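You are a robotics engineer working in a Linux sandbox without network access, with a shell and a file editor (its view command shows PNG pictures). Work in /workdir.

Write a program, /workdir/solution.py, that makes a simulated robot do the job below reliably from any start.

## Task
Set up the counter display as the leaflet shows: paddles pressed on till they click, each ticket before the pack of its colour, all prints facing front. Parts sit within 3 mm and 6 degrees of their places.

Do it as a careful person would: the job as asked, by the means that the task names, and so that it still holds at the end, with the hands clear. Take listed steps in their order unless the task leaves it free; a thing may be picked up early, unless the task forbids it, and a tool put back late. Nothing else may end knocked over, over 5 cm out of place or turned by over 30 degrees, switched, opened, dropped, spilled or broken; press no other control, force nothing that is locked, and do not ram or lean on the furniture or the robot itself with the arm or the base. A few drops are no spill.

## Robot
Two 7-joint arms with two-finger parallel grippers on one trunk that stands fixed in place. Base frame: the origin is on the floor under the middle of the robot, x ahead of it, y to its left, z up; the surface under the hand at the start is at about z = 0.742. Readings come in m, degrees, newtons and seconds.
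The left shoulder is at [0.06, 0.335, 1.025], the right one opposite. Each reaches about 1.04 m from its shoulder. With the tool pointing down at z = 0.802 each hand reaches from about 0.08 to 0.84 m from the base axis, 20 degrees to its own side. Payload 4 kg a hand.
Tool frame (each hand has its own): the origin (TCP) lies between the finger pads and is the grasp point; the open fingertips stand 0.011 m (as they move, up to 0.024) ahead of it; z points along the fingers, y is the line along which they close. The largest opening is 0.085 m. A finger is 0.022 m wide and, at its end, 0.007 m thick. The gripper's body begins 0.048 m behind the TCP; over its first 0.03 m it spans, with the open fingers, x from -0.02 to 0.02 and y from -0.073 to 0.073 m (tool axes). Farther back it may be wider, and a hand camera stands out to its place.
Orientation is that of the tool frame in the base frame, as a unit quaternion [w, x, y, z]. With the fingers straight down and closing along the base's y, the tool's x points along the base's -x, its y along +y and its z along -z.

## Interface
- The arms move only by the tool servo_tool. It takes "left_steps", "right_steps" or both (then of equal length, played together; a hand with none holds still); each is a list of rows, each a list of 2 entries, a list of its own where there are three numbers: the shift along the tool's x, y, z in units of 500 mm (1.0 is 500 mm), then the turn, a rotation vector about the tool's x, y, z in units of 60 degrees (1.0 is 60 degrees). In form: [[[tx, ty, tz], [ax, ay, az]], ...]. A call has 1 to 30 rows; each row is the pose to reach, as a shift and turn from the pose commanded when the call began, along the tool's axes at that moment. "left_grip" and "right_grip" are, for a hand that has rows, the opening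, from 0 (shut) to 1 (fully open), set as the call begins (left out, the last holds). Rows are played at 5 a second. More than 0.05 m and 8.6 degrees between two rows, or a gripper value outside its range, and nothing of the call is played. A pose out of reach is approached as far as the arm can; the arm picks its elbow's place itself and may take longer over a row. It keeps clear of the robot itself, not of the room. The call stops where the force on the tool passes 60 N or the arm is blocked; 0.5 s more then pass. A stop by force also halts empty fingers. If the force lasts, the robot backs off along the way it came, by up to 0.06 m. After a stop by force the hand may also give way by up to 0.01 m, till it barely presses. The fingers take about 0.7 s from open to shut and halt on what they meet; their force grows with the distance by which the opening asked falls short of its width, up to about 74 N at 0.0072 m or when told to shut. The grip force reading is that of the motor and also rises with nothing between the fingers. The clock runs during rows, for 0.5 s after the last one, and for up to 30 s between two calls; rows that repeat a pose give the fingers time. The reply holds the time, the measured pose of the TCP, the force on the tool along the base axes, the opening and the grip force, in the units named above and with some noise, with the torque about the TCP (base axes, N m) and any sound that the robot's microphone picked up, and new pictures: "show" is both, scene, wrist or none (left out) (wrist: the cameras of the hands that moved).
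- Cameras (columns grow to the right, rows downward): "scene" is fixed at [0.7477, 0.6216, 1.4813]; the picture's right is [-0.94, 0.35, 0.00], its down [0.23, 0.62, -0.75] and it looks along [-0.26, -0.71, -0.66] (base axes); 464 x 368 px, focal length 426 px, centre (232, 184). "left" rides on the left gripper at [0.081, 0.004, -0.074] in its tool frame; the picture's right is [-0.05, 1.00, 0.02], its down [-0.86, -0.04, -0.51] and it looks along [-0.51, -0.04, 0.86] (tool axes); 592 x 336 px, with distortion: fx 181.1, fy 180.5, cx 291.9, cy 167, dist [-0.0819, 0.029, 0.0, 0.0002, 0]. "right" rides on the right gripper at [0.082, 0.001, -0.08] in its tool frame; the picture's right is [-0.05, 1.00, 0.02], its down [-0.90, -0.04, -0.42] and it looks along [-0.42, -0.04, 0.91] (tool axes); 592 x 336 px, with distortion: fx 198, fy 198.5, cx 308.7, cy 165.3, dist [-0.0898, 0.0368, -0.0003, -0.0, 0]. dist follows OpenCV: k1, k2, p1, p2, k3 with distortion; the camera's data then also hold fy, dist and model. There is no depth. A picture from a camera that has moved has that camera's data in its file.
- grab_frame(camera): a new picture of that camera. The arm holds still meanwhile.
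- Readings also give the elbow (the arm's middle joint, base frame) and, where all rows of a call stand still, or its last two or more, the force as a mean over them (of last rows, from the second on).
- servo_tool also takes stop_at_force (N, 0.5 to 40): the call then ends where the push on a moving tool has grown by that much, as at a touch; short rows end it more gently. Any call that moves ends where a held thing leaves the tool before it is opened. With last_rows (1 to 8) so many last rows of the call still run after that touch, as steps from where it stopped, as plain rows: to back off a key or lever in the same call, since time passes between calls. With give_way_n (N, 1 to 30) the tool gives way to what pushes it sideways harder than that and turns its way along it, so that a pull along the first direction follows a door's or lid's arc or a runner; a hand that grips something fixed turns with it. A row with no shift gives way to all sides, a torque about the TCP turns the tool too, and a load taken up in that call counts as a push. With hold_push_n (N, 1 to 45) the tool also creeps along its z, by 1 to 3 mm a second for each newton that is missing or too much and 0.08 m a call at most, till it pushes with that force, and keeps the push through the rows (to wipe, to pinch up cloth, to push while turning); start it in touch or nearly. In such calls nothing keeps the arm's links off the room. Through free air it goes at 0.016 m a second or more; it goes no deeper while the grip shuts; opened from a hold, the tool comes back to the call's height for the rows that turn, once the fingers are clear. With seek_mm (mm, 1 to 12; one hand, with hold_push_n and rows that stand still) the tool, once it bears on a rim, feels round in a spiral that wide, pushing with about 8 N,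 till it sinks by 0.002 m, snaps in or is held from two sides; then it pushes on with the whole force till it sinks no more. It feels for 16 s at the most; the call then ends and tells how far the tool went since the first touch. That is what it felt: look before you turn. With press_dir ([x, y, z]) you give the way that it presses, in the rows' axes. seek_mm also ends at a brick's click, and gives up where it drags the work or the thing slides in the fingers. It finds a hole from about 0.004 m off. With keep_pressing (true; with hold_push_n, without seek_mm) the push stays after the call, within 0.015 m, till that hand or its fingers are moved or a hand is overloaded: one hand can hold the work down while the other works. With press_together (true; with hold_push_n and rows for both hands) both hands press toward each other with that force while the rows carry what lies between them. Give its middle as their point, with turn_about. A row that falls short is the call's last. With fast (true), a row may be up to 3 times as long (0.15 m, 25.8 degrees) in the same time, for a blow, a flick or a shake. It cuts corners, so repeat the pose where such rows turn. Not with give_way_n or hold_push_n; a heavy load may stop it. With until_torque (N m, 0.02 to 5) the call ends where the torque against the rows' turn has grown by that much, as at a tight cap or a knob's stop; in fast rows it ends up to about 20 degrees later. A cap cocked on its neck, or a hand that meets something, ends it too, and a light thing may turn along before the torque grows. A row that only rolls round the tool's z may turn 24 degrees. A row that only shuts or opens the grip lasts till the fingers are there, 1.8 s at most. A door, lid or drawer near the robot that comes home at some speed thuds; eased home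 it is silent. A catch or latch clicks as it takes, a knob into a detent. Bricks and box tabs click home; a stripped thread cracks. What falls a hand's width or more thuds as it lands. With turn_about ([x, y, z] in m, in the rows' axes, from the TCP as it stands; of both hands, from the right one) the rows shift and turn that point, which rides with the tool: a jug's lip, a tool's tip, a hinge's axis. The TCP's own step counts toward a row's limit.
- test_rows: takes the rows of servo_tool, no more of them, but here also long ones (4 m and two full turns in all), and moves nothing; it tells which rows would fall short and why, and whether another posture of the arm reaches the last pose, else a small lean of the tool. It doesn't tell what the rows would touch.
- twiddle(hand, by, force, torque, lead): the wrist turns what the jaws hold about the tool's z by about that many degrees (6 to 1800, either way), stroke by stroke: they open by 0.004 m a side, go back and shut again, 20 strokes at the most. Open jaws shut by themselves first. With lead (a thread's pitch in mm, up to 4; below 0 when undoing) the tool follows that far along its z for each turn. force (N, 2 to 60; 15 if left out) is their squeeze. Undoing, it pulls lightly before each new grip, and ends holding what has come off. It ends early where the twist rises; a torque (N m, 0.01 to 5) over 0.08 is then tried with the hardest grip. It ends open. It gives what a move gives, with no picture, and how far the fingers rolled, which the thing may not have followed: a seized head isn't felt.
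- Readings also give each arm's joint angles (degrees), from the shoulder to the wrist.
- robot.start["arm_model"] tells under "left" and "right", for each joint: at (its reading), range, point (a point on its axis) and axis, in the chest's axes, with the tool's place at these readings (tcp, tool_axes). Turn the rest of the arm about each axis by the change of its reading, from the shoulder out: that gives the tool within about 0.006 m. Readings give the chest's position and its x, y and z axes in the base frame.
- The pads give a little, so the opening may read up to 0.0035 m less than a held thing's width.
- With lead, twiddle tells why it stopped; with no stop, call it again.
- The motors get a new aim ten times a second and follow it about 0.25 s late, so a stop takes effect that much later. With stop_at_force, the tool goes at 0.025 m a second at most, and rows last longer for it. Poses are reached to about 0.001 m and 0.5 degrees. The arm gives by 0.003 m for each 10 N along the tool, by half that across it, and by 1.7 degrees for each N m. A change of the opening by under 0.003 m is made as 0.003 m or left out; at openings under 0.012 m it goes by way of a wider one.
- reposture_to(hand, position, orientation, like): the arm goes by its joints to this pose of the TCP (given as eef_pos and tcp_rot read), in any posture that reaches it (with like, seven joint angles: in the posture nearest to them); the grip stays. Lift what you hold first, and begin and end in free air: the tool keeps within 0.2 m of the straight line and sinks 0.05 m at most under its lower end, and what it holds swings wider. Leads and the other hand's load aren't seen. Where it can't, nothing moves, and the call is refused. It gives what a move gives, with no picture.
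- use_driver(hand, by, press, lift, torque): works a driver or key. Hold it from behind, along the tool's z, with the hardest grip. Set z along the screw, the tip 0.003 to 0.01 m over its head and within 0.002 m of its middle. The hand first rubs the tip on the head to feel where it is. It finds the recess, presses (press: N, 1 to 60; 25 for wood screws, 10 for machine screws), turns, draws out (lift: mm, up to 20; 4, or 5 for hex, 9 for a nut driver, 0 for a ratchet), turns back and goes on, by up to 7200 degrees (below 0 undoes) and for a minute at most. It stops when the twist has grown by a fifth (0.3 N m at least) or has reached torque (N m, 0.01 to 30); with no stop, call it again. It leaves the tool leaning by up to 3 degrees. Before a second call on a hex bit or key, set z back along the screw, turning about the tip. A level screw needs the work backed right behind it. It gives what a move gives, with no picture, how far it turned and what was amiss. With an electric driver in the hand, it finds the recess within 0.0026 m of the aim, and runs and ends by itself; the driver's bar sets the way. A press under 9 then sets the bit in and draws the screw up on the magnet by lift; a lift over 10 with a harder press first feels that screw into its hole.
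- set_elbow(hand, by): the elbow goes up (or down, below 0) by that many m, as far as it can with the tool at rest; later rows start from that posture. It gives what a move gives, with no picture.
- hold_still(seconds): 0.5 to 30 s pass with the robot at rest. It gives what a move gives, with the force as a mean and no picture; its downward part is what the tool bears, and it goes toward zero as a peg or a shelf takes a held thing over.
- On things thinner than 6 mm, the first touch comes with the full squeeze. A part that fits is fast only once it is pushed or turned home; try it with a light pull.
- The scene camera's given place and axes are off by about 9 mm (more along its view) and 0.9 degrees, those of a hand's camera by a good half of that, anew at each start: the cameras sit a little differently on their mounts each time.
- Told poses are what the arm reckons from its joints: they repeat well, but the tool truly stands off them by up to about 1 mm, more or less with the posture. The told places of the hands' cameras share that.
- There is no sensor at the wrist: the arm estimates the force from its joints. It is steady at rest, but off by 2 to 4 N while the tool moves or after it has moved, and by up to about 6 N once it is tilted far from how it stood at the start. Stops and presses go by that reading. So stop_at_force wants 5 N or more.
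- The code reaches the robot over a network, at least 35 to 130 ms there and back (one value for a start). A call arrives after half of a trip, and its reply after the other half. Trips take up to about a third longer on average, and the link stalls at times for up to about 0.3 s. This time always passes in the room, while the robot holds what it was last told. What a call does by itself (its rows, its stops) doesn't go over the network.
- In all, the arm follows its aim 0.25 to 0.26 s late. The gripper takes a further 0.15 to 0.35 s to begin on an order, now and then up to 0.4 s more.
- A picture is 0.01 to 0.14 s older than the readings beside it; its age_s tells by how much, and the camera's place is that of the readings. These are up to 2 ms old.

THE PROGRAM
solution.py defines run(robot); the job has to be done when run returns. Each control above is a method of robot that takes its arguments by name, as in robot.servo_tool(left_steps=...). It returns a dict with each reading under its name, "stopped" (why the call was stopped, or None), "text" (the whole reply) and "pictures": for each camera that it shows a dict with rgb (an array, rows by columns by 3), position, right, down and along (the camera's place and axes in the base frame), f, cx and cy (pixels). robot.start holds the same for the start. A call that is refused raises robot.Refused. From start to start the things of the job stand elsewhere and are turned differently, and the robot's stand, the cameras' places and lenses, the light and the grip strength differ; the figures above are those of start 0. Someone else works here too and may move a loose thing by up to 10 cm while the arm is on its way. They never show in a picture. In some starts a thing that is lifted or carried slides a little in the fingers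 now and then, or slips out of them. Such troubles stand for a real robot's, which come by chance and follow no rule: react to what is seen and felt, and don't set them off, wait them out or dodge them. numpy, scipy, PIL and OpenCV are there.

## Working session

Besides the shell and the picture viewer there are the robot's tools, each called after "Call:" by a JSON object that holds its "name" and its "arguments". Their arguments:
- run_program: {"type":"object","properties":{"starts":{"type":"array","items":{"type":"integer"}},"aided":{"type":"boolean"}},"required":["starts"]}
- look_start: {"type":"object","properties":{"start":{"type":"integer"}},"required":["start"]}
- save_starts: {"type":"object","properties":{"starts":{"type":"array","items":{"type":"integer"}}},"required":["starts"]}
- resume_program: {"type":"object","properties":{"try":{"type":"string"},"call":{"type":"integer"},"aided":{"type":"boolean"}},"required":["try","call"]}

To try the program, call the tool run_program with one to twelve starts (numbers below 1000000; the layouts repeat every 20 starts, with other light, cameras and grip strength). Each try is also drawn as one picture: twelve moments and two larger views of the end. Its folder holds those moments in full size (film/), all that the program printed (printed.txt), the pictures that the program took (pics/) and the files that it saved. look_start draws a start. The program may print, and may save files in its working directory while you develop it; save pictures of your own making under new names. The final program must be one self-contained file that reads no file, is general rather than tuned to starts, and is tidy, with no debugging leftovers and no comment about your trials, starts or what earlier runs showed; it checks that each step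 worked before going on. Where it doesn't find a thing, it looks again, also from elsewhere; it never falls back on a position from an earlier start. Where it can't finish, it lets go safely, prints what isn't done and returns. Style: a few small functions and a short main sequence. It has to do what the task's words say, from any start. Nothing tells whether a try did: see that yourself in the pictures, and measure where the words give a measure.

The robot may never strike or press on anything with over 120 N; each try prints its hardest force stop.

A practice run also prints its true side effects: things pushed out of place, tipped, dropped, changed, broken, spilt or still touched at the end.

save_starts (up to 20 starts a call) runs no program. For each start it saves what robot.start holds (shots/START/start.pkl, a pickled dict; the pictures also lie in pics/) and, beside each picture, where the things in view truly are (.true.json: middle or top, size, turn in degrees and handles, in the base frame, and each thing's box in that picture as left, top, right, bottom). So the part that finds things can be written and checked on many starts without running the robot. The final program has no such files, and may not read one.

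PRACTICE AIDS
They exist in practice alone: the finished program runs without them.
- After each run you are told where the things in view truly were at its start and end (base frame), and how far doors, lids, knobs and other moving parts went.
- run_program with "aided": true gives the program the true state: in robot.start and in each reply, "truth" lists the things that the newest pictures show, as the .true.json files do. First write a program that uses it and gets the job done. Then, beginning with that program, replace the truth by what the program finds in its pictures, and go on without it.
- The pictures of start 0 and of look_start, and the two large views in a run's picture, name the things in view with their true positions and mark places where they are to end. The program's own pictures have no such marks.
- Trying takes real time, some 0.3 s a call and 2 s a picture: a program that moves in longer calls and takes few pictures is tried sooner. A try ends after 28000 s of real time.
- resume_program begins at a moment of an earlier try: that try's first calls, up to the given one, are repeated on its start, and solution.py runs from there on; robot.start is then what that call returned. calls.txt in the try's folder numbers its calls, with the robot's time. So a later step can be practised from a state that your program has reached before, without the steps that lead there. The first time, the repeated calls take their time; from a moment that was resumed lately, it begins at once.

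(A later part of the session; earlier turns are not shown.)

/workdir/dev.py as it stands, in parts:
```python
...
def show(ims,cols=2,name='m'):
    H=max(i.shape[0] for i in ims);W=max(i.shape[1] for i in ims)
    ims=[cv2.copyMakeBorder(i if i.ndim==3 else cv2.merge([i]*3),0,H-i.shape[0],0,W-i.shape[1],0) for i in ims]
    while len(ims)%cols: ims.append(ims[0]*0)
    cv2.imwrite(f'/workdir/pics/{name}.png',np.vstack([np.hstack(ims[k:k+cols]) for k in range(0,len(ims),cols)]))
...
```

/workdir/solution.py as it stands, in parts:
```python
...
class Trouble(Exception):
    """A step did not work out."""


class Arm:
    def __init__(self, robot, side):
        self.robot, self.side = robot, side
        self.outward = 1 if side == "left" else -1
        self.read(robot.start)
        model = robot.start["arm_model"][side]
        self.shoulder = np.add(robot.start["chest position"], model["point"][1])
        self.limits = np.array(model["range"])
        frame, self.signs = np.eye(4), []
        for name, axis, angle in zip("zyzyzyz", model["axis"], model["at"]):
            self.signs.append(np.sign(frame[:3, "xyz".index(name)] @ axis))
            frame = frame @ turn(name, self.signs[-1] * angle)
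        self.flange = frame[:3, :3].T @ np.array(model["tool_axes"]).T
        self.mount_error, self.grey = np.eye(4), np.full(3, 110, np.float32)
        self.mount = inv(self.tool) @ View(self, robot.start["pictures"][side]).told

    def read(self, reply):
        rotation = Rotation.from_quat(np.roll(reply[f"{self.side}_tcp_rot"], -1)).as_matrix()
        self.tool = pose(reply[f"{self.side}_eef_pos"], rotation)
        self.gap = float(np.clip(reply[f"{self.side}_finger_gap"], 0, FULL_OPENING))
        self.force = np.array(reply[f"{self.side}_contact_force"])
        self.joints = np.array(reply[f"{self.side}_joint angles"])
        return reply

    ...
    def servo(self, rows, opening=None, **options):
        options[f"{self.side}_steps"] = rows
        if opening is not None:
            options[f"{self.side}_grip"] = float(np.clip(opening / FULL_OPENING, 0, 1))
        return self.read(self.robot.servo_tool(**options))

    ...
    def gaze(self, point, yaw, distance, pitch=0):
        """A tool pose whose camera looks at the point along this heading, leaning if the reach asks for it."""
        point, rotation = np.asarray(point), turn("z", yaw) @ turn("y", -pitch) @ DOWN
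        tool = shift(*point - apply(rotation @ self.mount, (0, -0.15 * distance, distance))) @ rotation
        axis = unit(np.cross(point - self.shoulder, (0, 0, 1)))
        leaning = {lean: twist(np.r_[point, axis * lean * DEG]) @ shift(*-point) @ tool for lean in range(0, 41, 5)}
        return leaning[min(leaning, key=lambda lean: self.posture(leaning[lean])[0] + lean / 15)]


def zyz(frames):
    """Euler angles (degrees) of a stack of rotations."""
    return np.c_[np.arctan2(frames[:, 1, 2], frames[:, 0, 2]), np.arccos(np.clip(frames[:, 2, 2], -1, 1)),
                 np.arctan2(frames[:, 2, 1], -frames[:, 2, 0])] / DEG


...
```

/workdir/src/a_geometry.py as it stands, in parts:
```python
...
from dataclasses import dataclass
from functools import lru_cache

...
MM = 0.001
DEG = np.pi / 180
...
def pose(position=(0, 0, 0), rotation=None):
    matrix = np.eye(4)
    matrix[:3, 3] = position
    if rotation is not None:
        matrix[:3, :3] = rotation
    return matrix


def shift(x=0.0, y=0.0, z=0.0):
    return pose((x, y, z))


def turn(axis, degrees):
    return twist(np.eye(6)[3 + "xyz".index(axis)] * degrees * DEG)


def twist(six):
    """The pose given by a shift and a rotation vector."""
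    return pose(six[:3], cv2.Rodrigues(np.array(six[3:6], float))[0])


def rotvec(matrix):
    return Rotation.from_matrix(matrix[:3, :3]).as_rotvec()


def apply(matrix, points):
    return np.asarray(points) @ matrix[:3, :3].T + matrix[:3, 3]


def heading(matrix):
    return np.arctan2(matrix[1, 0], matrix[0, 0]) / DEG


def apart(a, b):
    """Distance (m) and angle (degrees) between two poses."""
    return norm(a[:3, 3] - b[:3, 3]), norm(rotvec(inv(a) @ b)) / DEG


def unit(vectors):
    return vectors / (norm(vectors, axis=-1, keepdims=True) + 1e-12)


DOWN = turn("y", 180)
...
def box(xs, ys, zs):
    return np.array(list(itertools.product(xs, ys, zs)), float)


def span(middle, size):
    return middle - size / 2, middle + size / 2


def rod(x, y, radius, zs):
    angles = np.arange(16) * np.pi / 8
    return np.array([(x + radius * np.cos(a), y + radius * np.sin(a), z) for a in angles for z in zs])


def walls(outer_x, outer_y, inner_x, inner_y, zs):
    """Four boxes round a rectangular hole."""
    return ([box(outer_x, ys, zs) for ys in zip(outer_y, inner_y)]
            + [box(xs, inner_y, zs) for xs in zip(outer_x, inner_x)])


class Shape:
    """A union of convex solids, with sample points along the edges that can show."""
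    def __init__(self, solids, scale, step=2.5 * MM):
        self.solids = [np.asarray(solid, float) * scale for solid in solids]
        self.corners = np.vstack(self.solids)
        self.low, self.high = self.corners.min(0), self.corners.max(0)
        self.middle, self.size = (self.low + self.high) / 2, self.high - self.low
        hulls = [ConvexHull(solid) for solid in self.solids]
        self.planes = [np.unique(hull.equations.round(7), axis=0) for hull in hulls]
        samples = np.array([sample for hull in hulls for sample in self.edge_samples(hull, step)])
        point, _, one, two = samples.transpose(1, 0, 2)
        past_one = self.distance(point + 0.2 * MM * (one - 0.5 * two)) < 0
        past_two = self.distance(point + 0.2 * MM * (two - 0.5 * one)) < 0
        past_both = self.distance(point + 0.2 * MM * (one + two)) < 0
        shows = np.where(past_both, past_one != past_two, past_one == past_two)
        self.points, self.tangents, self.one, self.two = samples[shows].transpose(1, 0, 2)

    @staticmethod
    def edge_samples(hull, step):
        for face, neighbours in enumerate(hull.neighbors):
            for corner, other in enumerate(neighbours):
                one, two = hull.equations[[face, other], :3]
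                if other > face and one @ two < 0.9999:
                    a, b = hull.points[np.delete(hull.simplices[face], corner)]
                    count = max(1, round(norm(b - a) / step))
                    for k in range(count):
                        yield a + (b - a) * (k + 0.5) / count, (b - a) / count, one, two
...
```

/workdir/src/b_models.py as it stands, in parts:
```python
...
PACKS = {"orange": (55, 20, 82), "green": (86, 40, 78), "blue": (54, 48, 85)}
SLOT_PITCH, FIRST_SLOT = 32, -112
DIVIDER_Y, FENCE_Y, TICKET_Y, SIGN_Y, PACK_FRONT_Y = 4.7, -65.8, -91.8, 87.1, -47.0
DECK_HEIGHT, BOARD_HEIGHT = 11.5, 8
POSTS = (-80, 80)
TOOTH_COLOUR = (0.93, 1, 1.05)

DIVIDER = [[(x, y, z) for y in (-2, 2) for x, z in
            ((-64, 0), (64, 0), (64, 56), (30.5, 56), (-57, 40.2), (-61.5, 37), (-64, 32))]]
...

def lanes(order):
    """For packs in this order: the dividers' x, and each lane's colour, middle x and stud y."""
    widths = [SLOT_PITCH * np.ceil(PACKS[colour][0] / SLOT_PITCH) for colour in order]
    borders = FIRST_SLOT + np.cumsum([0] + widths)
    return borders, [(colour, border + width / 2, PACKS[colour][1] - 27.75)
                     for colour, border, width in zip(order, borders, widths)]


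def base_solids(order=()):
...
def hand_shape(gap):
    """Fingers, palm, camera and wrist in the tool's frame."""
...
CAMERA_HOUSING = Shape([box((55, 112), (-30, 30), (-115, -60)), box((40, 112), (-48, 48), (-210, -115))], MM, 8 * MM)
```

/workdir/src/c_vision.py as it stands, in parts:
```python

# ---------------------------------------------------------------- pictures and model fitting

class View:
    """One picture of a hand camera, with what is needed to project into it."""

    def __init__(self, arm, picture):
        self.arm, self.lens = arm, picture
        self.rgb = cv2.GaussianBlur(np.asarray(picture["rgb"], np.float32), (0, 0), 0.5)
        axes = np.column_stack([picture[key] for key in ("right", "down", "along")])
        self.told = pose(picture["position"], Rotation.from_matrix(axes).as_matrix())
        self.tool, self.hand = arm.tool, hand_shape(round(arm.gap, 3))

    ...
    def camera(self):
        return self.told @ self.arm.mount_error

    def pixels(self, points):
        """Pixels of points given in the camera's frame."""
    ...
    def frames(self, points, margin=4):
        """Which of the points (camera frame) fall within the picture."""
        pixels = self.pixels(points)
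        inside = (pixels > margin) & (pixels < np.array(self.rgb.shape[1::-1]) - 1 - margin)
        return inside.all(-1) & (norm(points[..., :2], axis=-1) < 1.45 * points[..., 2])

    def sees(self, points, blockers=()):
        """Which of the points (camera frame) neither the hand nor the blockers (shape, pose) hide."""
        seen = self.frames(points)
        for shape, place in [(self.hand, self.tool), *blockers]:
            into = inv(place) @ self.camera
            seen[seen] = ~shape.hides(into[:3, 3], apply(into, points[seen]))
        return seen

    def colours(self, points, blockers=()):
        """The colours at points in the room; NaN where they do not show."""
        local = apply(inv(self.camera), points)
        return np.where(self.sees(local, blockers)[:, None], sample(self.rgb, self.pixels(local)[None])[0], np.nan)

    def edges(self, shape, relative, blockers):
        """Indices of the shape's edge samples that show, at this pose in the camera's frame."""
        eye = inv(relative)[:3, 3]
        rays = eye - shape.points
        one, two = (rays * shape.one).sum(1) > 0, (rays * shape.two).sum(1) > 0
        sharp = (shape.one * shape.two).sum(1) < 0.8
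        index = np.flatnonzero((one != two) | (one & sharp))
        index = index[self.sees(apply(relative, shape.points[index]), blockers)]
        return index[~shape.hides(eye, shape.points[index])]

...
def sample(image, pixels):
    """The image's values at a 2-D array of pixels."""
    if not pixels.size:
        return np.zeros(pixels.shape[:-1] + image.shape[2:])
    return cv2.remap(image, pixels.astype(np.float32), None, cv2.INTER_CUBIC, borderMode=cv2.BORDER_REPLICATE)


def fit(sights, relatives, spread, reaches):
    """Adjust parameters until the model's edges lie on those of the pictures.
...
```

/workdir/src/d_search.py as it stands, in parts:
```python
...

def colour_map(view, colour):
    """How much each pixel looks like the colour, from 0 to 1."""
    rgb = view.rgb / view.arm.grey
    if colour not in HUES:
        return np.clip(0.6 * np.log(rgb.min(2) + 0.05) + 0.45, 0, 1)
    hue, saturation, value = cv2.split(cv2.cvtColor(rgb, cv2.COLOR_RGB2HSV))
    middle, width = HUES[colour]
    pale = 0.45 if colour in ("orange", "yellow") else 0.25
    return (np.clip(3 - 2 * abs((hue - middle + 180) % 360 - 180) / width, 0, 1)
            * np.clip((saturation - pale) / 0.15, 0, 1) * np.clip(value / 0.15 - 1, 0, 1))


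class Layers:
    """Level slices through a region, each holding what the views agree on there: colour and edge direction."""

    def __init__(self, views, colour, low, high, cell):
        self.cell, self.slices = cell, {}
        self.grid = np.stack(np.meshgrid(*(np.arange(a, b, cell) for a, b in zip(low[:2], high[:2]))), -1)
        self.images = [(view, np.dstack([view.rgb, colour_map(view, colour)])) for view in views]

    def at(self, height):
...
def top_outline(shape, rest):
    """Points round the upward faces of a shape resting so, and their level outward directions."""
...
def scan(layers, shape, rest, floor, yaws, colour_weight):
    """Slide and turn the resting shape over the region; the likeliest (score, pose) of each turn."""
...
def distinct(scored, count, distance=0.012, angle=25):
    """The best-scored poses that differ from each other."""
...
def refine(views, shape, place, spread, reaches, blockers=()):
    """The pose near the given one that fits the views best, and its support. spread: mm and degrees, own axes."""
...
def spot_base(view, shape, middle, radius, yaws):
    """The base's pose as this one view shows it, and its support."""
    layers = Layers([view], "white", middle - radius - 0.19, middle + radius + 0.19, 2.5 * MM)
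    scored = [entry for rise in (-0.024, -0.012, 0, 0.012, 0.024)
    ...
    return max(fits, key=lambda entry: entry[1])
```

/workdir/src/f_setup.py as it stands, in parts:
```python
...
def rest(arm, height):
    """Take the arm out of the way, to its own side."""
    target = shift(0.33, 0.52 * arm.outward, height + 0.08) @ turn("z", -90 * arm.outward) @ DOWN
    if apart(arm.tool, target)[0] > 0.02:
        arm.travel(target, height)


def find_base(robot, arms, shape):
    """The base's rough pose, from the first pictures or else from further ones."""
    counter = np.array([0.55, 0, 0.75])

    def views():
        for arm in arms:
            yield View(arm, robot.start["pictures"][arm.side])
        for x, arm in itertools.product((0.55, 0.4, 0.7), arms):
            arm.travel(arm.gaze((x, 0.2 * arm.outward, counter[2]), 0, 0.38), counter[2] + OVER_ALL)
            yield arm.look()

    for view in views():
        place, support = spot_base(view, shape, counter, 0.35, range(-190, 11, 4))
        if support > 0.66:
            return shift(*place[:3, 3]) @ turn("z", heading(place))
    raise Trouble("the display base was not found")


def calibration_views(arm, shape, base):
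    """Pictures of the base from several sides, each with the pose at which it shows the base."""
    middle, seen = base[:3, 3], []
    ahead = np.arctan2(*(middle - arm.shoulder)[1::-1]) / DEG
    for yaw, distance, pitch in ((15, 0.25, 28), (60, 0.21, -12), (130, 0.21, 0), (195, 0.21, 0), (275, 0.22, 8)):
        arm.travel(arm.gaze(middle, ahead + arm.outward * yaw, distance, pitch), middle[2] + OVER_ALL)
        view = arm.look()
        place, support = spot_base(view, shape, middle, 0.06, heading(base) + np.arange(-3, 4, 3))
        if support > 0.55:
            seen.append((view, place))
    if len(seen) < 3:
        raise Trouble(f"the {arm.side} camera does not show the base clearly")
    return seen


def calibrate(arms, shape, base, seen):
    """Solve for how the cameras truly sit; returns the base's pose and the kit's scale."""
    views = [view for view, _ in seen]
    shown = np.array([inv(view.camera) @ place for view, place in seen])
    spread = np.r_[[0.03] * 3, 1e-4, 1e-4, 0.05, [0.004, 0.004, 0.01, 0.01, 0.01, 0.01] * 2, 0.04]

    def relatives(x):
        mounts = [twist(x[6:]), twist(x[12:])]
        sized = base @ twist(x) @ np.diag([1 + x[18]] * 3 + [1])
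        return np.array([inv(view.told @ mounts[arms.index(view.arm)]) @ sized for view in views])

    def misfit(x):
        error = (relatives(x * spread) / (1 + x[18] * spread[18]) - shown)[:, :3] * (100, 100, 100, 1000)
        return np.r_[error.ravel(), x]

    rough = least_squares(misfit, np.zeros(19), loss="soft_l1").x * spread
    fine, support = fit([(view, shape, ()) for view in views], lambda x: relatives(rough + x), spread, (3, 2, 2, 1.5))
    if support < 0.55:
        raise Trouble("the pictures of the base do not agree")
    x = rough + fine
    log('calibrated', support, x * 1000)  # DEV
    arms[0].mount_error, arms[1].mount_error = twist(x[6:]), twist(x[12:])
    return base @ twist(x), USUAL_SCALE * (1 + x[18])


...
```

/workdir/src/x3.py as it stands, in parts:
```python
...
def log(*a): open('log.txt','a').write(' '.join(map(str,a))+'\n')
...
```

View /workdir/pics/m.png

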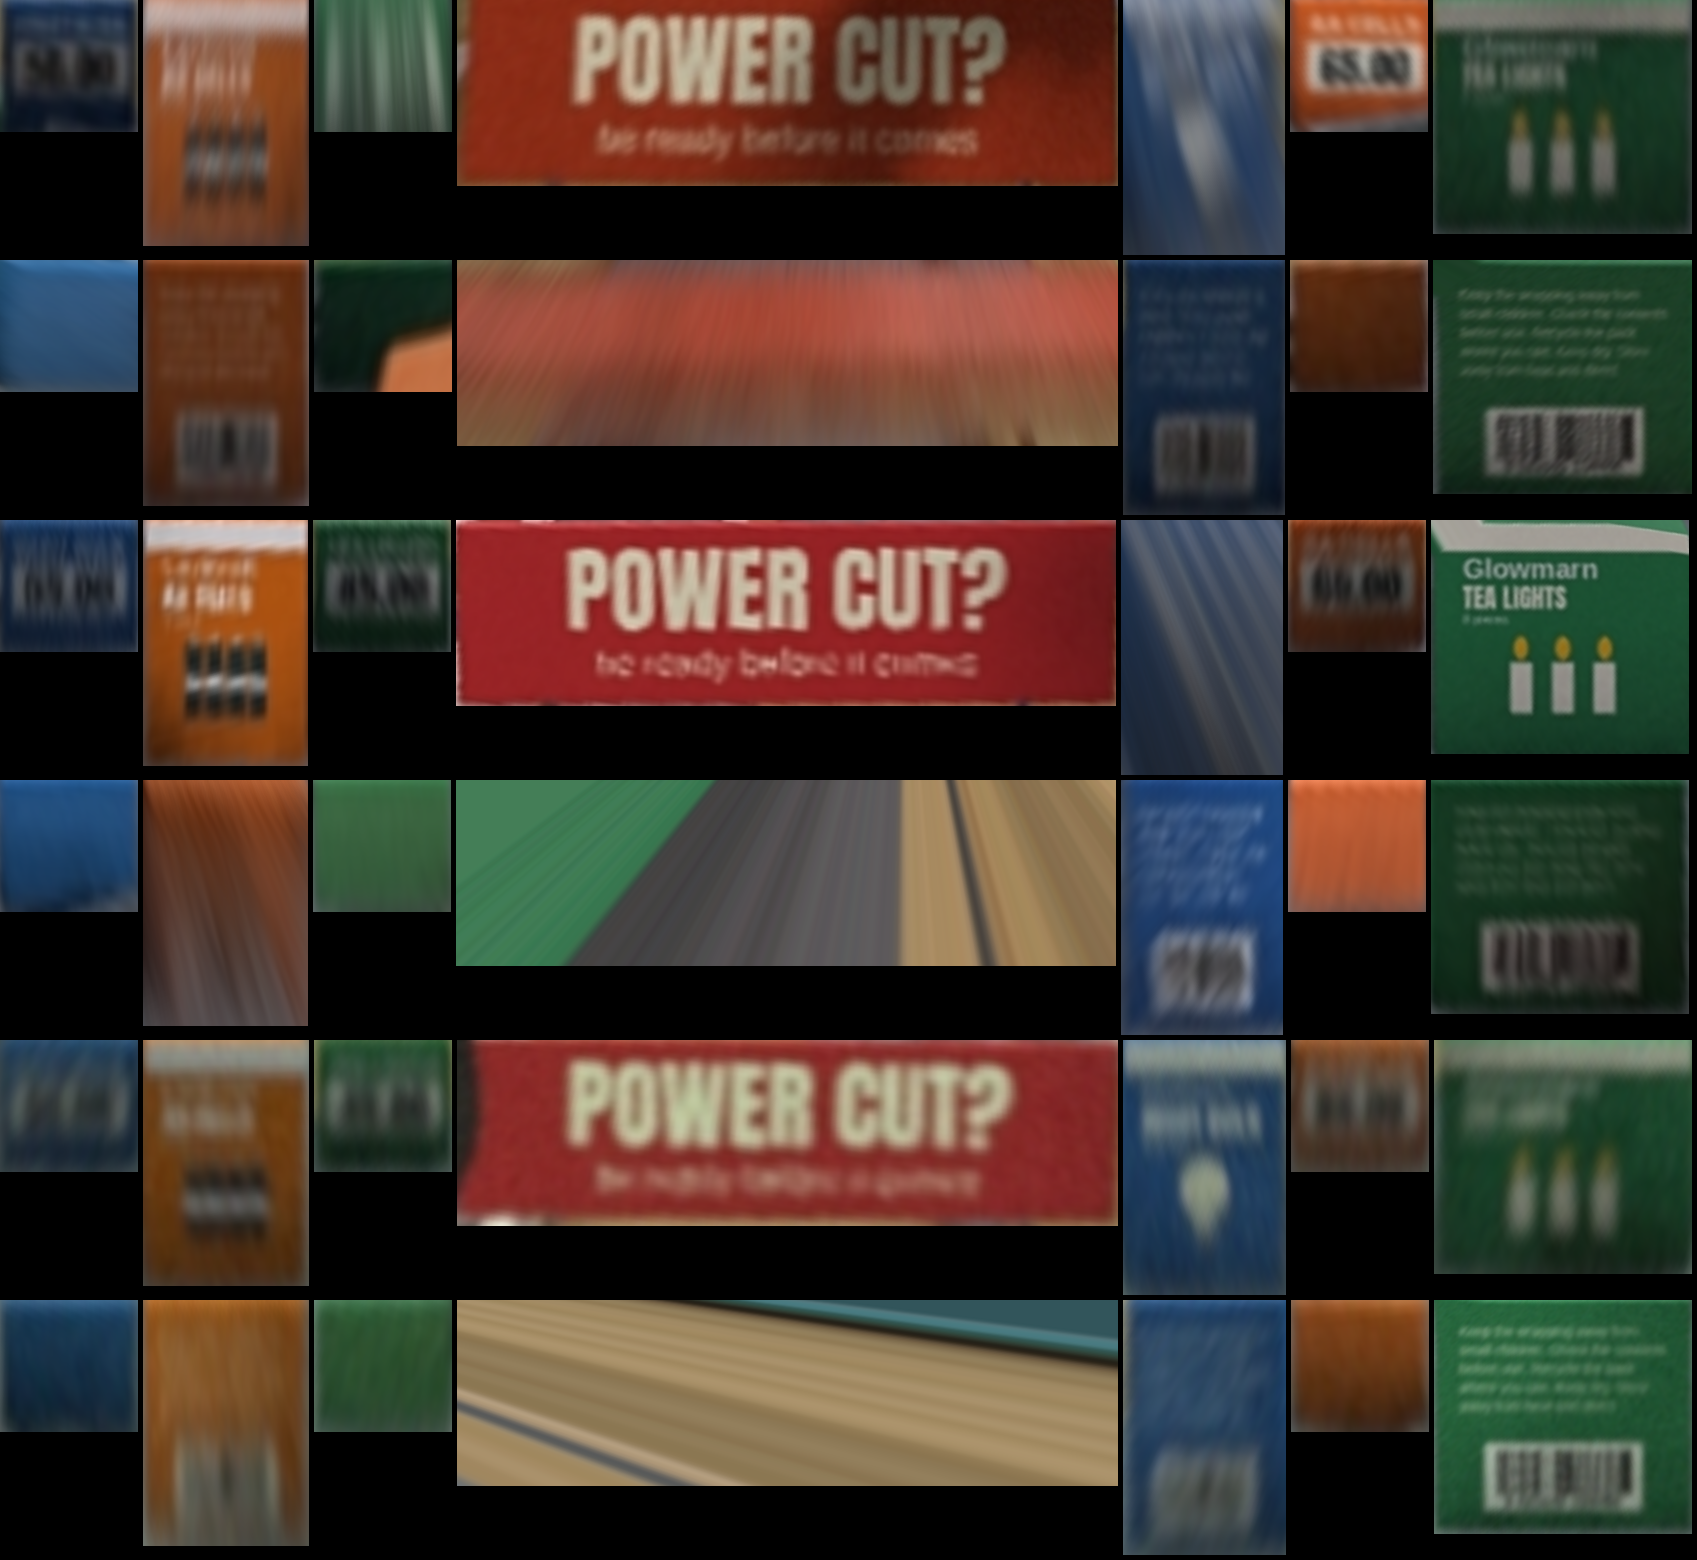

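```bash
cd /workdir && cp -r src src_v1 && python - <<'E'
import re
def sub(f,a,b):
    s=open(f).read();assert a in s,(f,a);open(f,'w').write(s.replace(a,b))
# geometry
open('src/a_geometry.py','a').write('''

def clearance(ones, others, enough=0.06):
    """The least distance between two lists of (shape, pose), up to enough."""
    least = enough
    for (a, at_a), (b, at_b) in itertools.product(ones, others):
        if norm(apply(at_a, a.middle) - apply(at_b, b.middle)) - (norm(a.size) + norm(b.size)) / 2 < least:
            relative = inv(at_a) @ at_b
            for shape, points in ((a, apply(relative, b.points)), (b, apply(inv(relative), a.points))):
                near = points[(abs(points - shape.middle) - shape.size / 2).max(1) < least]
                least = min(least, shape.distance(near).min()) if len(near) else least
    return least
''')
s=open('src/b_models.py').read()
a=s.index('DIVIDER = [');b=s.index('def lanes')
s=s[:a]+'''
@dataclass(eq=False)
class Kind:
    name: str
    colour: str
    solids: list
    grips: list         # (closing axis, point between the pads, width, how much it is disliked)
    guide: float        # height of what guides it into its seat
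    prints: tuple = ()  # patches (xs, y, zs, 1 if printed over and -1 if plain)
    squeeze: float = 0.008


def pack(colour):
    width, depth, height = PACKS[colour]
    middle, band, code = span(0, 0.4 * width), span(0.93 * height, 4), span(0.23 * height, 14)
    grips = [("y", (0, 0, height - 14), depth, 0), ("x", (0, 0, height - 14), width, 3)]
    prints = (middle, -depth / 2, band, 1), (middle, depth / 2, band, -1), (middle, depth / 2, code, 1)
    return Kind(f"{colour} pack", colour, [box(span(0, width), span(0, depth), (0, height))], grips, 52, prints, 0.002)


def ticket(colour):
    prints = ((-16, 16), -1.6, (17, 28), 1), ((-16, 16), 1.6, (17, 28), -1)
    return Kind(f"{colour} ticket", colour, [box((-23, 23), (-1.6, 1.6), (0, 44))], [("y", (0, 0, 35), 3.2, 0)], 14, prints)


DIVIDER = Kind("divider", "white",
               [[(x, y, z) for y in (-2, 2) for x, z in
                 ((-64, 0), (64, 0), (64, 56), (30.5, 56), (-57, 40.2), (-61.5, 37), (-64, 32))]],
               [("y", (x, 0, z), 4, abs(x) / 50) for x, z in ((0, 39), (22, 43), (44, 45), (-22, 35))], 16)
PADDLE = Kind("paddle", "yellow",
              [box((-15, 15), (-2, 2), (0, 50))] + walls((-15, 15), (2, 30), span(0, 12.6), span(16, 12.6), (0, 12)),
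              [("y", (x, 0, 36), 4, abs(x) / 5) for x in (0, -4, 4)], 10)
FENCE = Kind("fence", "white", [box((-120, 120), (-2, 2), (0, 36))],
             [("y", (x, 0, 26), 4, abs(x) / 50) for x in (0, -80, 80)], 16)
SIGN = Kind("sign", "red", [box((-110, 110), (-2, 2), (100, 162))] + [rod(x, 0, 3.7, (0, 100)) for x in POSTS],
            [("y", (x, 0, 142), 4, abs(x) / 50) for x in (0, -40, 40, -80, 80)] + [("x", (x, 0, 72), 8, 6) for x in POSTS],
            28, (((-65, 65), -2, (130, 150), 1), ((-65, 65), 2, (130, 150), -1)))
LEAFLET_FACE = shift(z=3 * MM) @ turn("x", -30)
LEAFLET = Shape([apply(LEAFLET_FACE, box((-210, 210), (0, 1), (0, 300)) * MM)], 1, 6 * MM)
PLAN_PANEL = (105, 198), (38, 62)


'''+s[b:]
open('src/b_models.py','w').write(s)
E
cat > src/e_arm.py <<'E'


# ---------------------------------------------------------------- the arms

UPPER_ARM, FOREARM, WRIST_TO_TCP, FULL_OPENING = 0.4208, 0.3144, 0.3095, 0.085


class Trouble(Exception):
    """A step did not work out."""


class Arm:
    def __init__(self, robot, side):
        self.robot, self.side = robot, side
        self.outward = 1 if side == "left" else -1
        self.read(robot.start)
        model = robot.start["arm_model"][side]
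        self.shoulder = np.add(robot.start["chest position"], model["point"][1])
        self.limits = np.array(model["range"])
        frame, self.signs = np.eye(4), []
        for name, axis, angle in zip("zyzyzyz", model["axis"], model["at"]):
            self.signs.append(np.sign(frame[:3, "xyz".index(name)] @ axis))
            frame = frame @ turn(name, self.signs[-1] * angle)
        self.flange = frame[:3, :3].T @ np.array(model["tool_axes"]).T
        self.mount_error, self.grey = np.eye(4), np.full(3, 110, np.float32)
        self.mount = inv(self.tool) @ View(self, robot.start["pictures"][side]).told
        self.aim, self.part, self.held = self.tool, None, None

    def read(self, reply):
        rotation = Rotation.from_quat(np.roll(reply[f"{self.side}_tcp_rot"], -1)).as_matrix()
        self.tool = pose(reply[f"{self.side}_eef_pos"], rotation)
        self.gap = float(np.clip(reply[f"{self.side}_finger_gap"], 0, FULL_OPENING))
        self.force = np.array(reply[f"{self.side}_contact_force"])
        self.joints = np.array(reply[f"{self.side}_joint angles"])
        self.elbow = np.array(reply[f"{self.side}_elbow"])
        return reply

    def bodies(self, tool):
        """The hand and what it holds as (shape, pose), with the tool at this pose."""
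        return hand_bodies(tool, self.gap) + ([(self.part.shape, tool @ self.held)] if self.part else [])

    def links(self, elbow, tool):
        """Points along the arm."""
        joints = self.shoulder, elbow, apply(tool, (0, 0, -WRIST_TO_TCP)), apply(tool, (0, 0, -0.12))
        return np.vstack([np.linspace(a, b, 8) for a, b in zip(joints, joints[1:])])

    def posture(self, tool):
        """The least awkward way to reach a tool pose: (awkwardness, joint angles, elbow)."""
        wrist = apply(tool, (0, 0, -WRIST_TO_TCP))
        reach, way = norm(wrist - self.shoulder), unit(wrist - self.shoulder)
        if not 0.26 < reach < UPPER_ARM + FOREARM - 0.006:
            return np.inf, None, None
        along = (UPPER_ARM ** 2 - FOREARM ** 2 + reach ** 2) / (2 * reach)
        up = unit((0, 0, 1) - way * way[2])
        swivel = np.arange(-30, 71, 10)
        bend = np.outer(np.cos(swivel * DEG), up) + np.outer(np.sin(swivel * DEG), self.outward * np.cross(up, way))
        elbow = self.shoulder + along * way + np.sqrt(UPPER_ARM ** 2 - along ** 2) * bend
        upper, fore = unit(elbow - self.shoulder), unit(wrist - elbow)
        hinge = unit(np.cross(upper, fore))
        upper_frame, fore_frame = (np.stack([np.cross(hinge, link), hinge, link], -1) for link in (upper, fore))
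        angles = np.c_[zyz(upper_frame), np.arccos((upper * fore).sum(1)) / DEG,
                       zyz(fore_frame.transpose(0, 2, 1) @ tool[:3, :3] @ self.flange.T)] * self.signs
        room = self.room(angles)
        cost = (np.maximum(0, 1 - room / 35) ** 2).sum(1) * 4 + ((swivel - 5) / 50) ** 2
        cost[room.min(1) < 8] = np.inf
        best = np.argmin(cost)
        return cost[best] + max(0, reach - 0.7) * 30, angles[best], elbow[best]

    def room(self, angles):
        """How far each joint is from its limits, and the shoulder and wrist from being straight."""
        return np.concatenate([np.minimum(angles - self.limits[:, 0], self.limits[:, 1] - angles),
                               abs(angles[..., [1, 5]])], -1)

    def follow(self, poses, opening=None, **options):
        """Play the poses as the rows of one call."""
        steps = [inv(self.aim) @ tool for tool in poses]
        options[f"{self.side}_steps"] = [[(step[:3, 3] / 0.5).tolist(), (rotvec(step) / (60 * DEG)).tolist()]
                                         for step in steps]
        if opening is not None:
            options[f"{self.side}_grip"] = float(np.clip(opening / FULL_OPENING, 0, 1))
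        reply = self.read(self.robot.servo_tool(**options))
        self.aim = poses[-1] if self.is_at(poses[-1]) and not reply["stopped"] else self.tool
        log(' ', self.side[0], len(poses), 't', reply['clock'], self.tool[:3, 3] * 1000, 'e', (self.tool - poses[-1])[:3, 3] * 1000, '%.1f' % apart(self.tool, poses[-1])[1], 'F', self.force, 'gap %.1f' % (self.gap * 1000), reply[self.side + '_grip_force'], self.joints.round().astype(int), reply['stopped'] or '', extra(reply))  # DEV
        return reply

    def is_at(self, tool):
        distance, angle = apart(self.tool, tool)
        return distance < 0.004 and angle < 2

    def move(self, target, speed=0.1, **options):
        """Go straight to a target near by, in one call."""
        distance, angle = apart(self.aim, target)
        count = int(min(28, max(distance * 5 / speed, angle / 5))) + 1
        return self.follow(between(self.aim, target, count) + [target], **options)

    def grip(self, opening):
        return self.follow([self.aim], opening)

    def reposture(self, tool):
        quaternion = np.roll(Rotation.from_matrix(tool[:3, :3]).as_quat(), 1)
        log('REPOSTURE', self.side, self.joints, self.posture(tool)[1])  # DEV
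        self.read(self.robot.reposture_to(hand=self.side, position=tool[:3, 3].tolist(),
                                          orientation=quaternion.tolist(), like=self.posture(tool)[1].tolist()))
        self.aim = tool if self.is_at(tool) else self.tool

    def look(self):
        return View(self, self.robot.grab_frame(camera=self.side)["pictures"][self.side])

    def gaze(self, point, yaw, distance, pitch=0, drop=-0.15):
        """A tool pose whose camera looks at the point along this heading, leaning if the reach asks for it."""
        point, rotation = np.asarray(point), turn("z", yaw) @ turn("y", -pitch) @ DOWN
        tool = shift(*point - apply(rotation @ self.mount, (0, drop * distance, distance))) @ rotation
        axis = unit(np.cross(point - self.shoulder, (0, 0, 1)))
        leaning = {lean: twist(np.r_[point, axis * lean * DEG]) @ shift(*-point) @ tool for lean in range(0, 41, 5)}
        return leaning[min(leaning, key=lambda lean: self.posture(leaning[lean])[0] + lean / 15)]

    def raised(self, tool, height):
        """The pose lifted until the hand and its load are above the height, and drawn in to stay within reach."""
        lowest = min(apply(place, shape.corners)[:, 2].min() for shape, place in self.bodies(tool))
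        tool = shift(z=max(0, height - lowest)) @ tool
        wrist = apply(tool, (0, 0, -WRIST_TO_TCP)) - self.shoulder
        excess = norm(wrist[:2]) - np.sqrt(max(0.1, (UPPER_ARM + FOREARM - 0.012) ** 2 - wrist[2] ** 2))
        return shift(*-max(0, excess) * unit(wrist[:2])) @ tool


def zyz(frames):
    """Euler angles (degrees) of a stack of rotations."""
    return np.c_[np.arctan2(frames[:, 1, 2], frames[:, 0, 2]), np.arccos(np.clip(frames[:, 2, 2], -1, 1)),
                 np.arctan2(frames[:, 2, 1], -frames[:, 2, 0])] / DEG


def between(start, end, count=None, long_way=False):
    """Evenly spaced poses after start up to end, rolling about the tool's axis the short or the long way round."""
    relative = inv(start) @ end
    swing = np.r_[0, 0, 0, unit(np.cross((0, 0, 1), relative[:3, 2])) * np.arccos(np.clip(relative[2, 2], -1, 1))]
    roll = heading(twist(-swing) @ relative)
    roll -= long_way * np.copysign(360, roll)
    way = (end - start)[:3, 3]
    count = count or int(max(norm(way) / 0.042, np.hypot(norm(swing) / DEG, roll) / 8)) + 1
    return [shift(*way * share) @ start @ twist(swing * share) @ turn("z", roll * share)
            for share in np.arange(1, count + 1) / count]
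E
cat >> src/b_models.py <<'E'


def hand_bodies(tool, gap):
    return [(hand_shape(round(gap, 3)), tool), (CAMERA_HOUSING, tool)]
E
cat > src/f_bench.py <<'E'


# ---------------------------------------------------------------- the counter, and moving over it

USUAL_SCALE = 0.96 * MM
CROSSING_HEIGHT = 0.105


@dataclass(eq=False)
class Part:
    kind: Kind
    shape: Shape
    side: int                   # on which side of the base it is supplied
    place: np.ndarray = None    # None while it is held or lost
    last_seen: np.ndarray = None
    seat: np.ndarray = None     # in the base's frame, once it is seen to sit there


class Bench:
    """The robot, and what is known about the counter."""

    def __init__(self, robot):
        self.robot, self.arms = robot, [Arm(robot, "left"), Arm(robot, "right")]
        self.scale, self.base_shape = USUAL_SCALE, Shape(base_solids(), USUAL_SCALE)
        self.base, self.leaflet, self.parts = None, None, []

    @property
    def table(self):
        return self.base[2, 3] - DECK_HEIGHT * self.scale

    def other(self, arm):
        return self.arms[arm is self.arms[0]]

    def board(self, side):
        """Roughly the middle of the board on this side."""
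        return self.base[:3, 3] + (0, 0.31 * side, 0.02)

    def bodies(self, without=None):
        """Everything known to stand on the counter, as (shape, pose)."""
        things = [(self.base_shape, self.base), (LEAFLET, self.leaflet)]
        things += [(part.shape, part.place) for part in self.parts if part is not without]
        return [thing for thing in things if thing[1] is not None]

    def is_free(self, arm, tool, margin):
        """Whether the arm keeps clear of the things and of the other arm at this pose."""
        other, elbow = self.other(arm), arm.posture(tool)[2]
        if elbow is not None:
            gaps = norm(arm.links(elbow, tool)[:, None] - other.links(other.elbow, other.tool), axis=2)
            if gaps.min() < 0.11 + margin:
                return False
        return clearance(arm.bodies(tool), self.bodies() + other.bodies(other.tool), margin) >= margin

    def route(self, arm, target):
        """Three legs of poses to the target (up, across, down), or None."""
        surveyed = self.leaflet is not None and all(part.last_seen is not None for part in self.parts)
        lowest = self.base[2, 3] + CROSSING_HEIGHT + (0 if surveyed else 0.1) if self.base is not None else 0.97
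        for height in lowest + np.arange(0, 0.2, 0.035):
            start, end = arm.raised(arm.aim, height), arm.raised(target, height)
            across = min((between(start, end, None, way) for way in (False, True)), key=lambda way: wrist_jump(arm, way))
            if all(self.is_free(arm, tool, 0.018) for tool in across):
                return between(arm.aim, start), across, between(end, target)
        return None

    def travel(self, arm, target):
        """Take the hand to the target, over everything that stands in between."""
        if arm.is_at(target):
            return
        legs = self.route(arm, target) if arm.posture(target)[1] is not None else None
        if legs is None:
            raise Trouble(f"the {arm.side} hand has no free way")
        up, across, down = legs
        if not arm.is_at(up[-1]):
            arm.move(up[-1])
        for first in range(0, len(across), 20):
            arm.follow(across[first:first + 20])
            if not arm.is_at(across[first:first + 20][-1]):
                break
        if not arm.is_at(across[-1]) or arm.room(arm.joints).min() < 7:
            high = self.base[2, 3] + 0.24 if self.base is not None else 1.0
            arm.move(arm.raised(arm.aim, high), 0.15)
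            arm.reposture(arm.raised(target, high))
            arm.move(across[-1], 0.15)
        arm.move(target)
        if not arm.is_at(target):
            raise Trouble(f"the {arm.side} hand was held up")

    def park(self, arm):
        """Take the arm out of the way, to its own side."""
        self.travel(arm, shift(0.3, 0.5 * arm.outward, 1.02) @ turn("z", -90 * arm.outward) @ DOWN)


def wrist_jump(arm, poses):
    """The largest change of the last joint between poses on a way; it is large where the way passes its stop."""
    angles = [arm.joints] + [arm.posture(tool)[1] for tool in poses[::-3][::-1]]
    return abs(np.diff([joints[6] for joints in angles if joints is not None])).max(initial=0) + len(poses)
E
cat > src/g_survey.py <<'E'


# ---------------------------------------------------------------- finding the parts

def resting(shape, rotation):
    """The pose of the shape turned so, centred on the origin and resting on z = 0."""
    return shift(*-apply(rotation, shape.middle)[:2], -apply(rotation, shape.corners)[:, 2].min()) @ rotation


def reversed_pose(part, place):
    return place @ turn("z", 180)


def likeness(views, part, place, blockers):
    """How much the top of the part at this pose shows its colour, from 0 to 1."""
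    points, outward = top_outline(part.shape, place)
    points[:, :2] -= 1.5 * MM * outward
    shades = np.concatenate([view.shades(points, part.kind.colour, blockers) for view in views])
    return np.nansum(shades) / (np.isfinite(shades).sum() + 3)


def print_evidence(views, part, place, blockers):
    """How strongly the views show the prints where they should be at this pose; below zero if they are not."""
    total = 0
    for (xs, y, zs, printed), view in itertools.product(part.kind.prints, views):
        points = apply(place, box(np.linspace(*xs, 9), [y], np.linspace(*zs, 4)) * part.shape.scale)
        facing = unit(view.camera[:3, 3] - points.mean(0)) @ place[:3, 1] * np.sign(y)
        if facing > 0.2:
            total += printed * (facing - 0.2) * np.nansum(0.7 - view.shades(points, part.kind.colour, blockers)) / 36
    return total


def face_up(bench, part, views):
    """Turn the part's pose round if its prints say so; returns how sure that is."""
    poses = part.place, part.place @ turn("z", 180)
    ahead, behind = (print_evidence(views, part, place, bench.bodies(part)) for place in poses)
    part.place = poses[int(behind > ahead)]
    return abs(ahead - behind)


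def candidates(bench, part, views, middle, radius):
    """Poses at which the views may show such a part, the likeliest first."""
    shape, reach = part.shape, radius + norm(part.shape.size) / 2
    layers = Layers(views, part.kind.colour, middle - reach, middle + reach, 1.5 * MM)
    yaws = np.arange(0, 360 if part.kind in (DIVIDER, PADDLE) else 180, min(10, 0.3 / norm(shape.size[:2])))
    rolls = (0, 90, -90) if part.kind is PADDLE else (0,)
    scored = [entry for roll in rolls for floor in (0, BOARD_HEIGHT * bench.scale)
              for entry in scan(layers, shape, resting(shape, turn("y", roll)), bench.table + floor, yaws, 1)]
    return distinct([entry for entry in scored if entry[0] > 0.4], 14)


def confirm(bench, part, views, place):
    """The fitted pose near this one, and how well the views bear it out."""
    blockers = bench.bodies(part)
    place, support = refine(views, part.shape, place, (3, 3, 2, 2, 1, 4), (4, 3, 2, 1.5), blockers)
    if clearance([(part.shape.core, place)], blockers, 0.001) < 0:
        return place, 0
    return place, support * likeness(views, part, place, blockers)


def identify(bench, views, middle, parts, radius=0.22):
    """Look for these parts in views round a point."""
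    for kind in sorted({part.kind for part in parts}, key=lambda kind: (-np.ptp(np.vstack(kind.solids)), kind.name)):
        wanted = [part for part in parts if part.kind is kind]
        fits = [confirm(bench, wanted[0], views, place) for place in candidates(bench, wanted[0], views, middle, radius)]
        log('identify', kind.name, ['%.2f' % s for s in sorted([f[1] for f in fits])[::-1][:7]])  # DEV
        for place, _ in sorted(fits, key=lambda entry: -entry[1]):
            place, score = confirm(bench, wanted[0], views, place)
            if score > 0.35:
                part = wanted.pop(0)
                part.place, part.last_seen = place, place[:3, 3]
                sure = face_up(bench, part, views)
                log('   found', '%.2f sure %.2f' % (score, sure), where(part))  # DEV
            if not wanted:
                break


def look_round(bench, arm, middle):
    """Views of a region from five sides."""
    bench.park(bench.other(arm))
    arm.grip(FULL_OPENING)
    views = []
    for yaw in range(0, 281, 70):
        tool = arm.gaze(middle, yaw * arm.outward, 0.31, 15)
        if arm.posture(tool)[1] is not None and bench.is_free(arm, tool, 0.03):
            bench.travel(arm, tool)
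            views.append(arm.look())
    return views


def search(bench, part):
    """Look for a lost part, first where it was last seen; whatever else has moved there is found anew too."""
    places = [part.last_seen, bench.board(part.side), bench.board(0), bench.board(-part.side)]
    for place in (place for place in places if place is not None):
        middle = np.r_[place[:2], bench.table + 0.03]
        views = look_round(bench, min(bench.arms, key=lambda arm: norm(arm.shoulder - middle)), middle)
        for other in bench.parts:
            if other.place is not None and other.seat is None and norm(other.place[:3, 3] - middle) < 0.2:
                place, score = confirm(bench, other, views, other.place)
                other.place = place if score > 0.35 else None
        identify(bench, views, middle, [other for other in bench.parts if other.place is None])
        if part.place is not None:
            return
    raise Trouble(f"the {part.kind.name} was not found")
E
cat > src/h_setup.py <<'E'


# ---------------------------------------------------------------- getting to know the place

def find_base(bench):
    """The base's rough pose, from the first pictures or else from further ones."""
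    counter = np.array([0.55, 0, 0.75])

    def views():
        for arm in bench.arms:
            yield View(arm, bench.robot.start["pictures"][arm.side])
        for x, arm in itertools.product((0.55, 0.4, 0.7), bench.arms):
            bench.park(bench.other(arm))
            bench.travel(arm, arm.gaze((x, 0.12 * arm.outward, counter[2]), 0, 0.38))
            yield arm.look()

    for view in views():
        place, support = spot_base(view, bench.base_shape, counter, 0.35, range(-190, 11, 4))
        if support > 0.66:
            return shift(*place[:3, 3]) @ turn("z", heading(place))
    raise Trouble("the display base was not found")


def base_views(bench, arm):
    """Pictures of the base from several sides, each with the pose at which it shows the base."""
    bench.park(bench.other(arm))
    middle, seen = bench.base[:3, 3], []
    ahead = np.arctan2(*(middle - arm.shoulder)[1::-1]) / DEG
    for yaw, distance, pitch, aside in ((15, 0.27, 28, 0), (60, 0.21, -12, 0.07), (130, 0.17, 0, 0),
                                        (195, 0.21, 0, -0.07), (275, 0.24, 8, 0)):
        bench.travel(arm, arm.gaze(middle + (0, aside, 0), ahead + arm.outward * yaw, distance, pitch))
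        view = arm.look()
        place, support = spot_base(view, bench.base_shape, middle, 0.06, heading(bench.base) + np.arange(-3, 4, 3))
        log('base view %.2f' % support)  # DEV
        if support > 0.55:
            seen.append((view, place))
    if len(seen) < 3:
        raise Trouble(f"the {arm.side} camera does not show the base clearly")
    return seen


def calibrate(bench, seen, far_views):
    """Solve for how the cameras truly sit, the base's pose and the kit's scale."""
    views = [view for view, _ in seen] + far_views
    shown = np.array([inv(view.camera) @ place for view, place in seen])
    spread = np.r_[[0.03] * 3, 1e-4, 1e-4, 0.05, [0.004, 0.004, 0.01, 0.012, 0.012, 0.012] * 2, 0.04]

    def relatives(x, slack):
        mounts = [twist(x[6:]), twist(x[12:])]
        sized = bench.base @ twist(x) @ np.diag([1 + x[18]] * 3 + [1])
        return np.array([inv(shift(*off) @ view.told @ mounts[bench.arms.index(view.arm)]) @ sized
                         for view, off in zip(views, slack.reshape(-1, 3))])

    def misfit(x):
        error = relatives(x * spread, np.zeros(3 * len(seen))) / (1 + x[18] * spread[18]) - shown
        return np.r_[(error[:, :3] * (100, 100, 100, 1000)).ravel(), x]

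    rough = least_squares(misfit, np.zeros(19), loss="soft_l1").x * spread
    fine, support = fit([(view, bench.base_shape, ()) for view in views], lambda x: relatives(rough + x[:19], x[19:]),
                        np.r_[spread, [0.0008] * 3 * len(views)], (4, 4, 3, 3, 2, 2, 1.5))
    if support < 0.55:
        raise Trouble("the pictures of the base do not agree")
    x = rough + fine[:19]
    log('calibrated', support, x * 1000, 'slack', fine[19:].std() * 1000)  # DEV
    bench.base, bench.scale = bench.base @ twist(x), bench.scale * (1 + x[18])
    teeth = apply(bench.base, bench.scale * box(range(-96, 97, SLOT_PITCH), (-53.7, 63.1), [15.4]))
    for arm, error in zip(bench.arms, (x[6:], x[12:])):
        arm.mount_error = twist(error)
        colours = np.vstack([view.values(view.rgb, teeth) for view, _ in seen if view.arm is arm])
        arm.grey = np.float32(np.nanmedian(colours, 0) / TOOTH_COLOUR)


def find_leaflet(bench, views):
    middle = bench.base[:3, 3] + (0.25, 0, 0)
    layers = Layers(views, "white", middle - 0.55, middle + 0.55, 4 * MM)
    place, = distinct(scan(layers, LEAFLET, np.eye(4), bench.table, range(-136, -43, 2), 1), 1)
    return refine(views, LEAFLET, place, (10, 10, 2, 1, 0.2, 3), (6, 5, 4, 3, 2))


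def read_order(bench, arm, views):
    """The packs' colours from left to right, as the leaflet's view from above shows them."""
    panel = box(np.arange(*PLAN_PANEL[0]), [0], np.arange(*PLAN_PANEL[1])) * MM
    target = bench.base[:3, 3] + (0.3, -0.06, 0.1)
    for yaw in (0, -15, 15, -30):
        bench.travel(arm, arm.gaze(target, yaw, 0.33, 35))
        views = views + [arm.look()]
        place, support = find_leaflet(bench, views)
        if support > 0.55:
            bench.leaflet, points = place, apply(place @ LEAFLET_FACE, panel)
            spots = {colour: panel[views[-1].shades(points, colour) > 0.5, 0] for colour in PACKS}
            log('leaflet %.2f' % support, {c: len(x) for c, x in spots.items()})  # DEV
            if min(map(len, spots.values())) > 30:
                return sorted(PACKS, key=lambda colour: np.median(spots[colour]))
            target = points.mean(0) + (0, 0, 0.06)
    raise Trouble("the leaflet could not be read")


def steps(order):
    """The leaflet's steps: for each, the kinds of part and their seats (x, y in mm, turn) on the base."""
    borders, rows = lanes(order)
    return [[(DIVIDER, (x, DIVIDER_Y, 90)) for x in borders],
            [(PADDLE, (x, stud_y - 16, 0)) for _, x, stud_y in rows],
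            [(FENCE, (0, FENCE_Y, 0))],
            [(pack(colour), (x, PACK_FRONT_Y + PACKS[colour][1] / 2, 0)) for colour, x, _ in rows],
            [(ticket(colour), (x, TICKET_Y, 0)) for colour, x, _ in rows],
            [(SIGN, (0, SIGN_Y, 0))]]


def get_ready(bench):
    """Look over the counter, read the leaflet and find the parts; returns the steps as lists of (kind, seat)."""
    bench.base = find_base(bench)
    seen, surveys = [], {}
    for arm in bench.arms:
        seen += base_views(bench, arm)
        surveys[arm.outward] = look_round(bench, arm, bench.board(arm.outward))
    calibrate(bench, seen, surveys[1] + surveys[-1])
    order = read_order(bench, bench.arms[1], [seen[0][0], surveys[1][0], surveys[-1][0]])
    log('order', order)  # DEV
    bench.base_shape = Shape(base_solids(order), bench.scale)
    plan = [[(kind, shift(x * bench.scale, y * bench.scale) @ turn("z", yaw)) for kind, (x, y, yaw) in step]
            for step in steps(order)]
    bench.parts = [Part(kind, Shape(kind.solids, bench.scale), -1 if kind.prints else 1)
                   for step in plan for kind, _ in step]
    for side, views in surveys.items():
        identify(bench, views, bench.board(side), [part for part in bench.parts if part.side == side])
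    return plan
E
rm src/f_setup.py
python - <<'E'
def sub(f,a,b):
    s=open(f).read();assert a in s,(f,a);open(f,'w').write(s.replace(a,b))
s=open('src/d_search.py').read()
a=s.index('HUES =');b=s.index('class Layers')
cm=s[a:b];open('src/d_search.py','w').write(s[:a]+'\n'+s[b:].replace('colour_map(view, colour)','view.colour_map(colour)'))
s=open('src/c_vision.py').read()
a=s.index('    def colours(');b=s.index('    def edges(')
s=s[:a]+'''    def values(self, image, points, blockers=()):
        """The image's values at points in the room; NaN where they do not show."""
        local = apply(inv(self.camera), points)
        values = sample(image, self.pixels(local)[None])[0]
        values[~self.sees(local, blockers)] = np.nan
        return values

    def shades(self, points, colour, blockers=()):
        return self.values(self.colour_map(colour), points, blockers)

    def colour_map(self, colour):
        """How much each pixel looks like the colour, from 0 to 1."""
        key = colour, *self.arm.grey
        if key not in self.maps:
            self.maps[key] = colour_map(self.rgb / self.arm.grey, colour)
        return self.maps[key]

'''+s[b:]
s=s.replace("self.arm, self.lens = arm, picture","self.arm, self.lens, self.maps = arm, picture, {}")
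cm=cm.replace('def colour_map(view, colour):\n    """How much each pixel looks like the colour, from 0 to 1."""\n    rgb = view.rgb / view.arm.grey\n','def colour_map(rgb, colour):\n')
s=s.replace('class View:',cm+'class View:')
open('src/c_vision.py','w').write(s)
sub('src/a_geometry.py','''        self.solids = [np.asarray(solid, float) * scale for solid in solids]
''','''        self.scale, self.solids = scale, [np.asarray(solid, float) * scale for solid in solids]
''')
sub('src/a_geometry.py','''    @staticmethod
''','''    @cached_property
    def core(self):
        """The shape with each solid shrunk about its middle."""
        return Shape([solid.mean(0) + (solid - solid.mean(0)) * np.maximum(0.2, 1 - 0.004 / np.ptp(solid, axis=0))
                      for solid in self.solids], 1)

    @staticmethod
''')
sub('src/a_geometry.py','import lru_cache','import cached_property, lru_cache')
E
```

```text
(no output)
```

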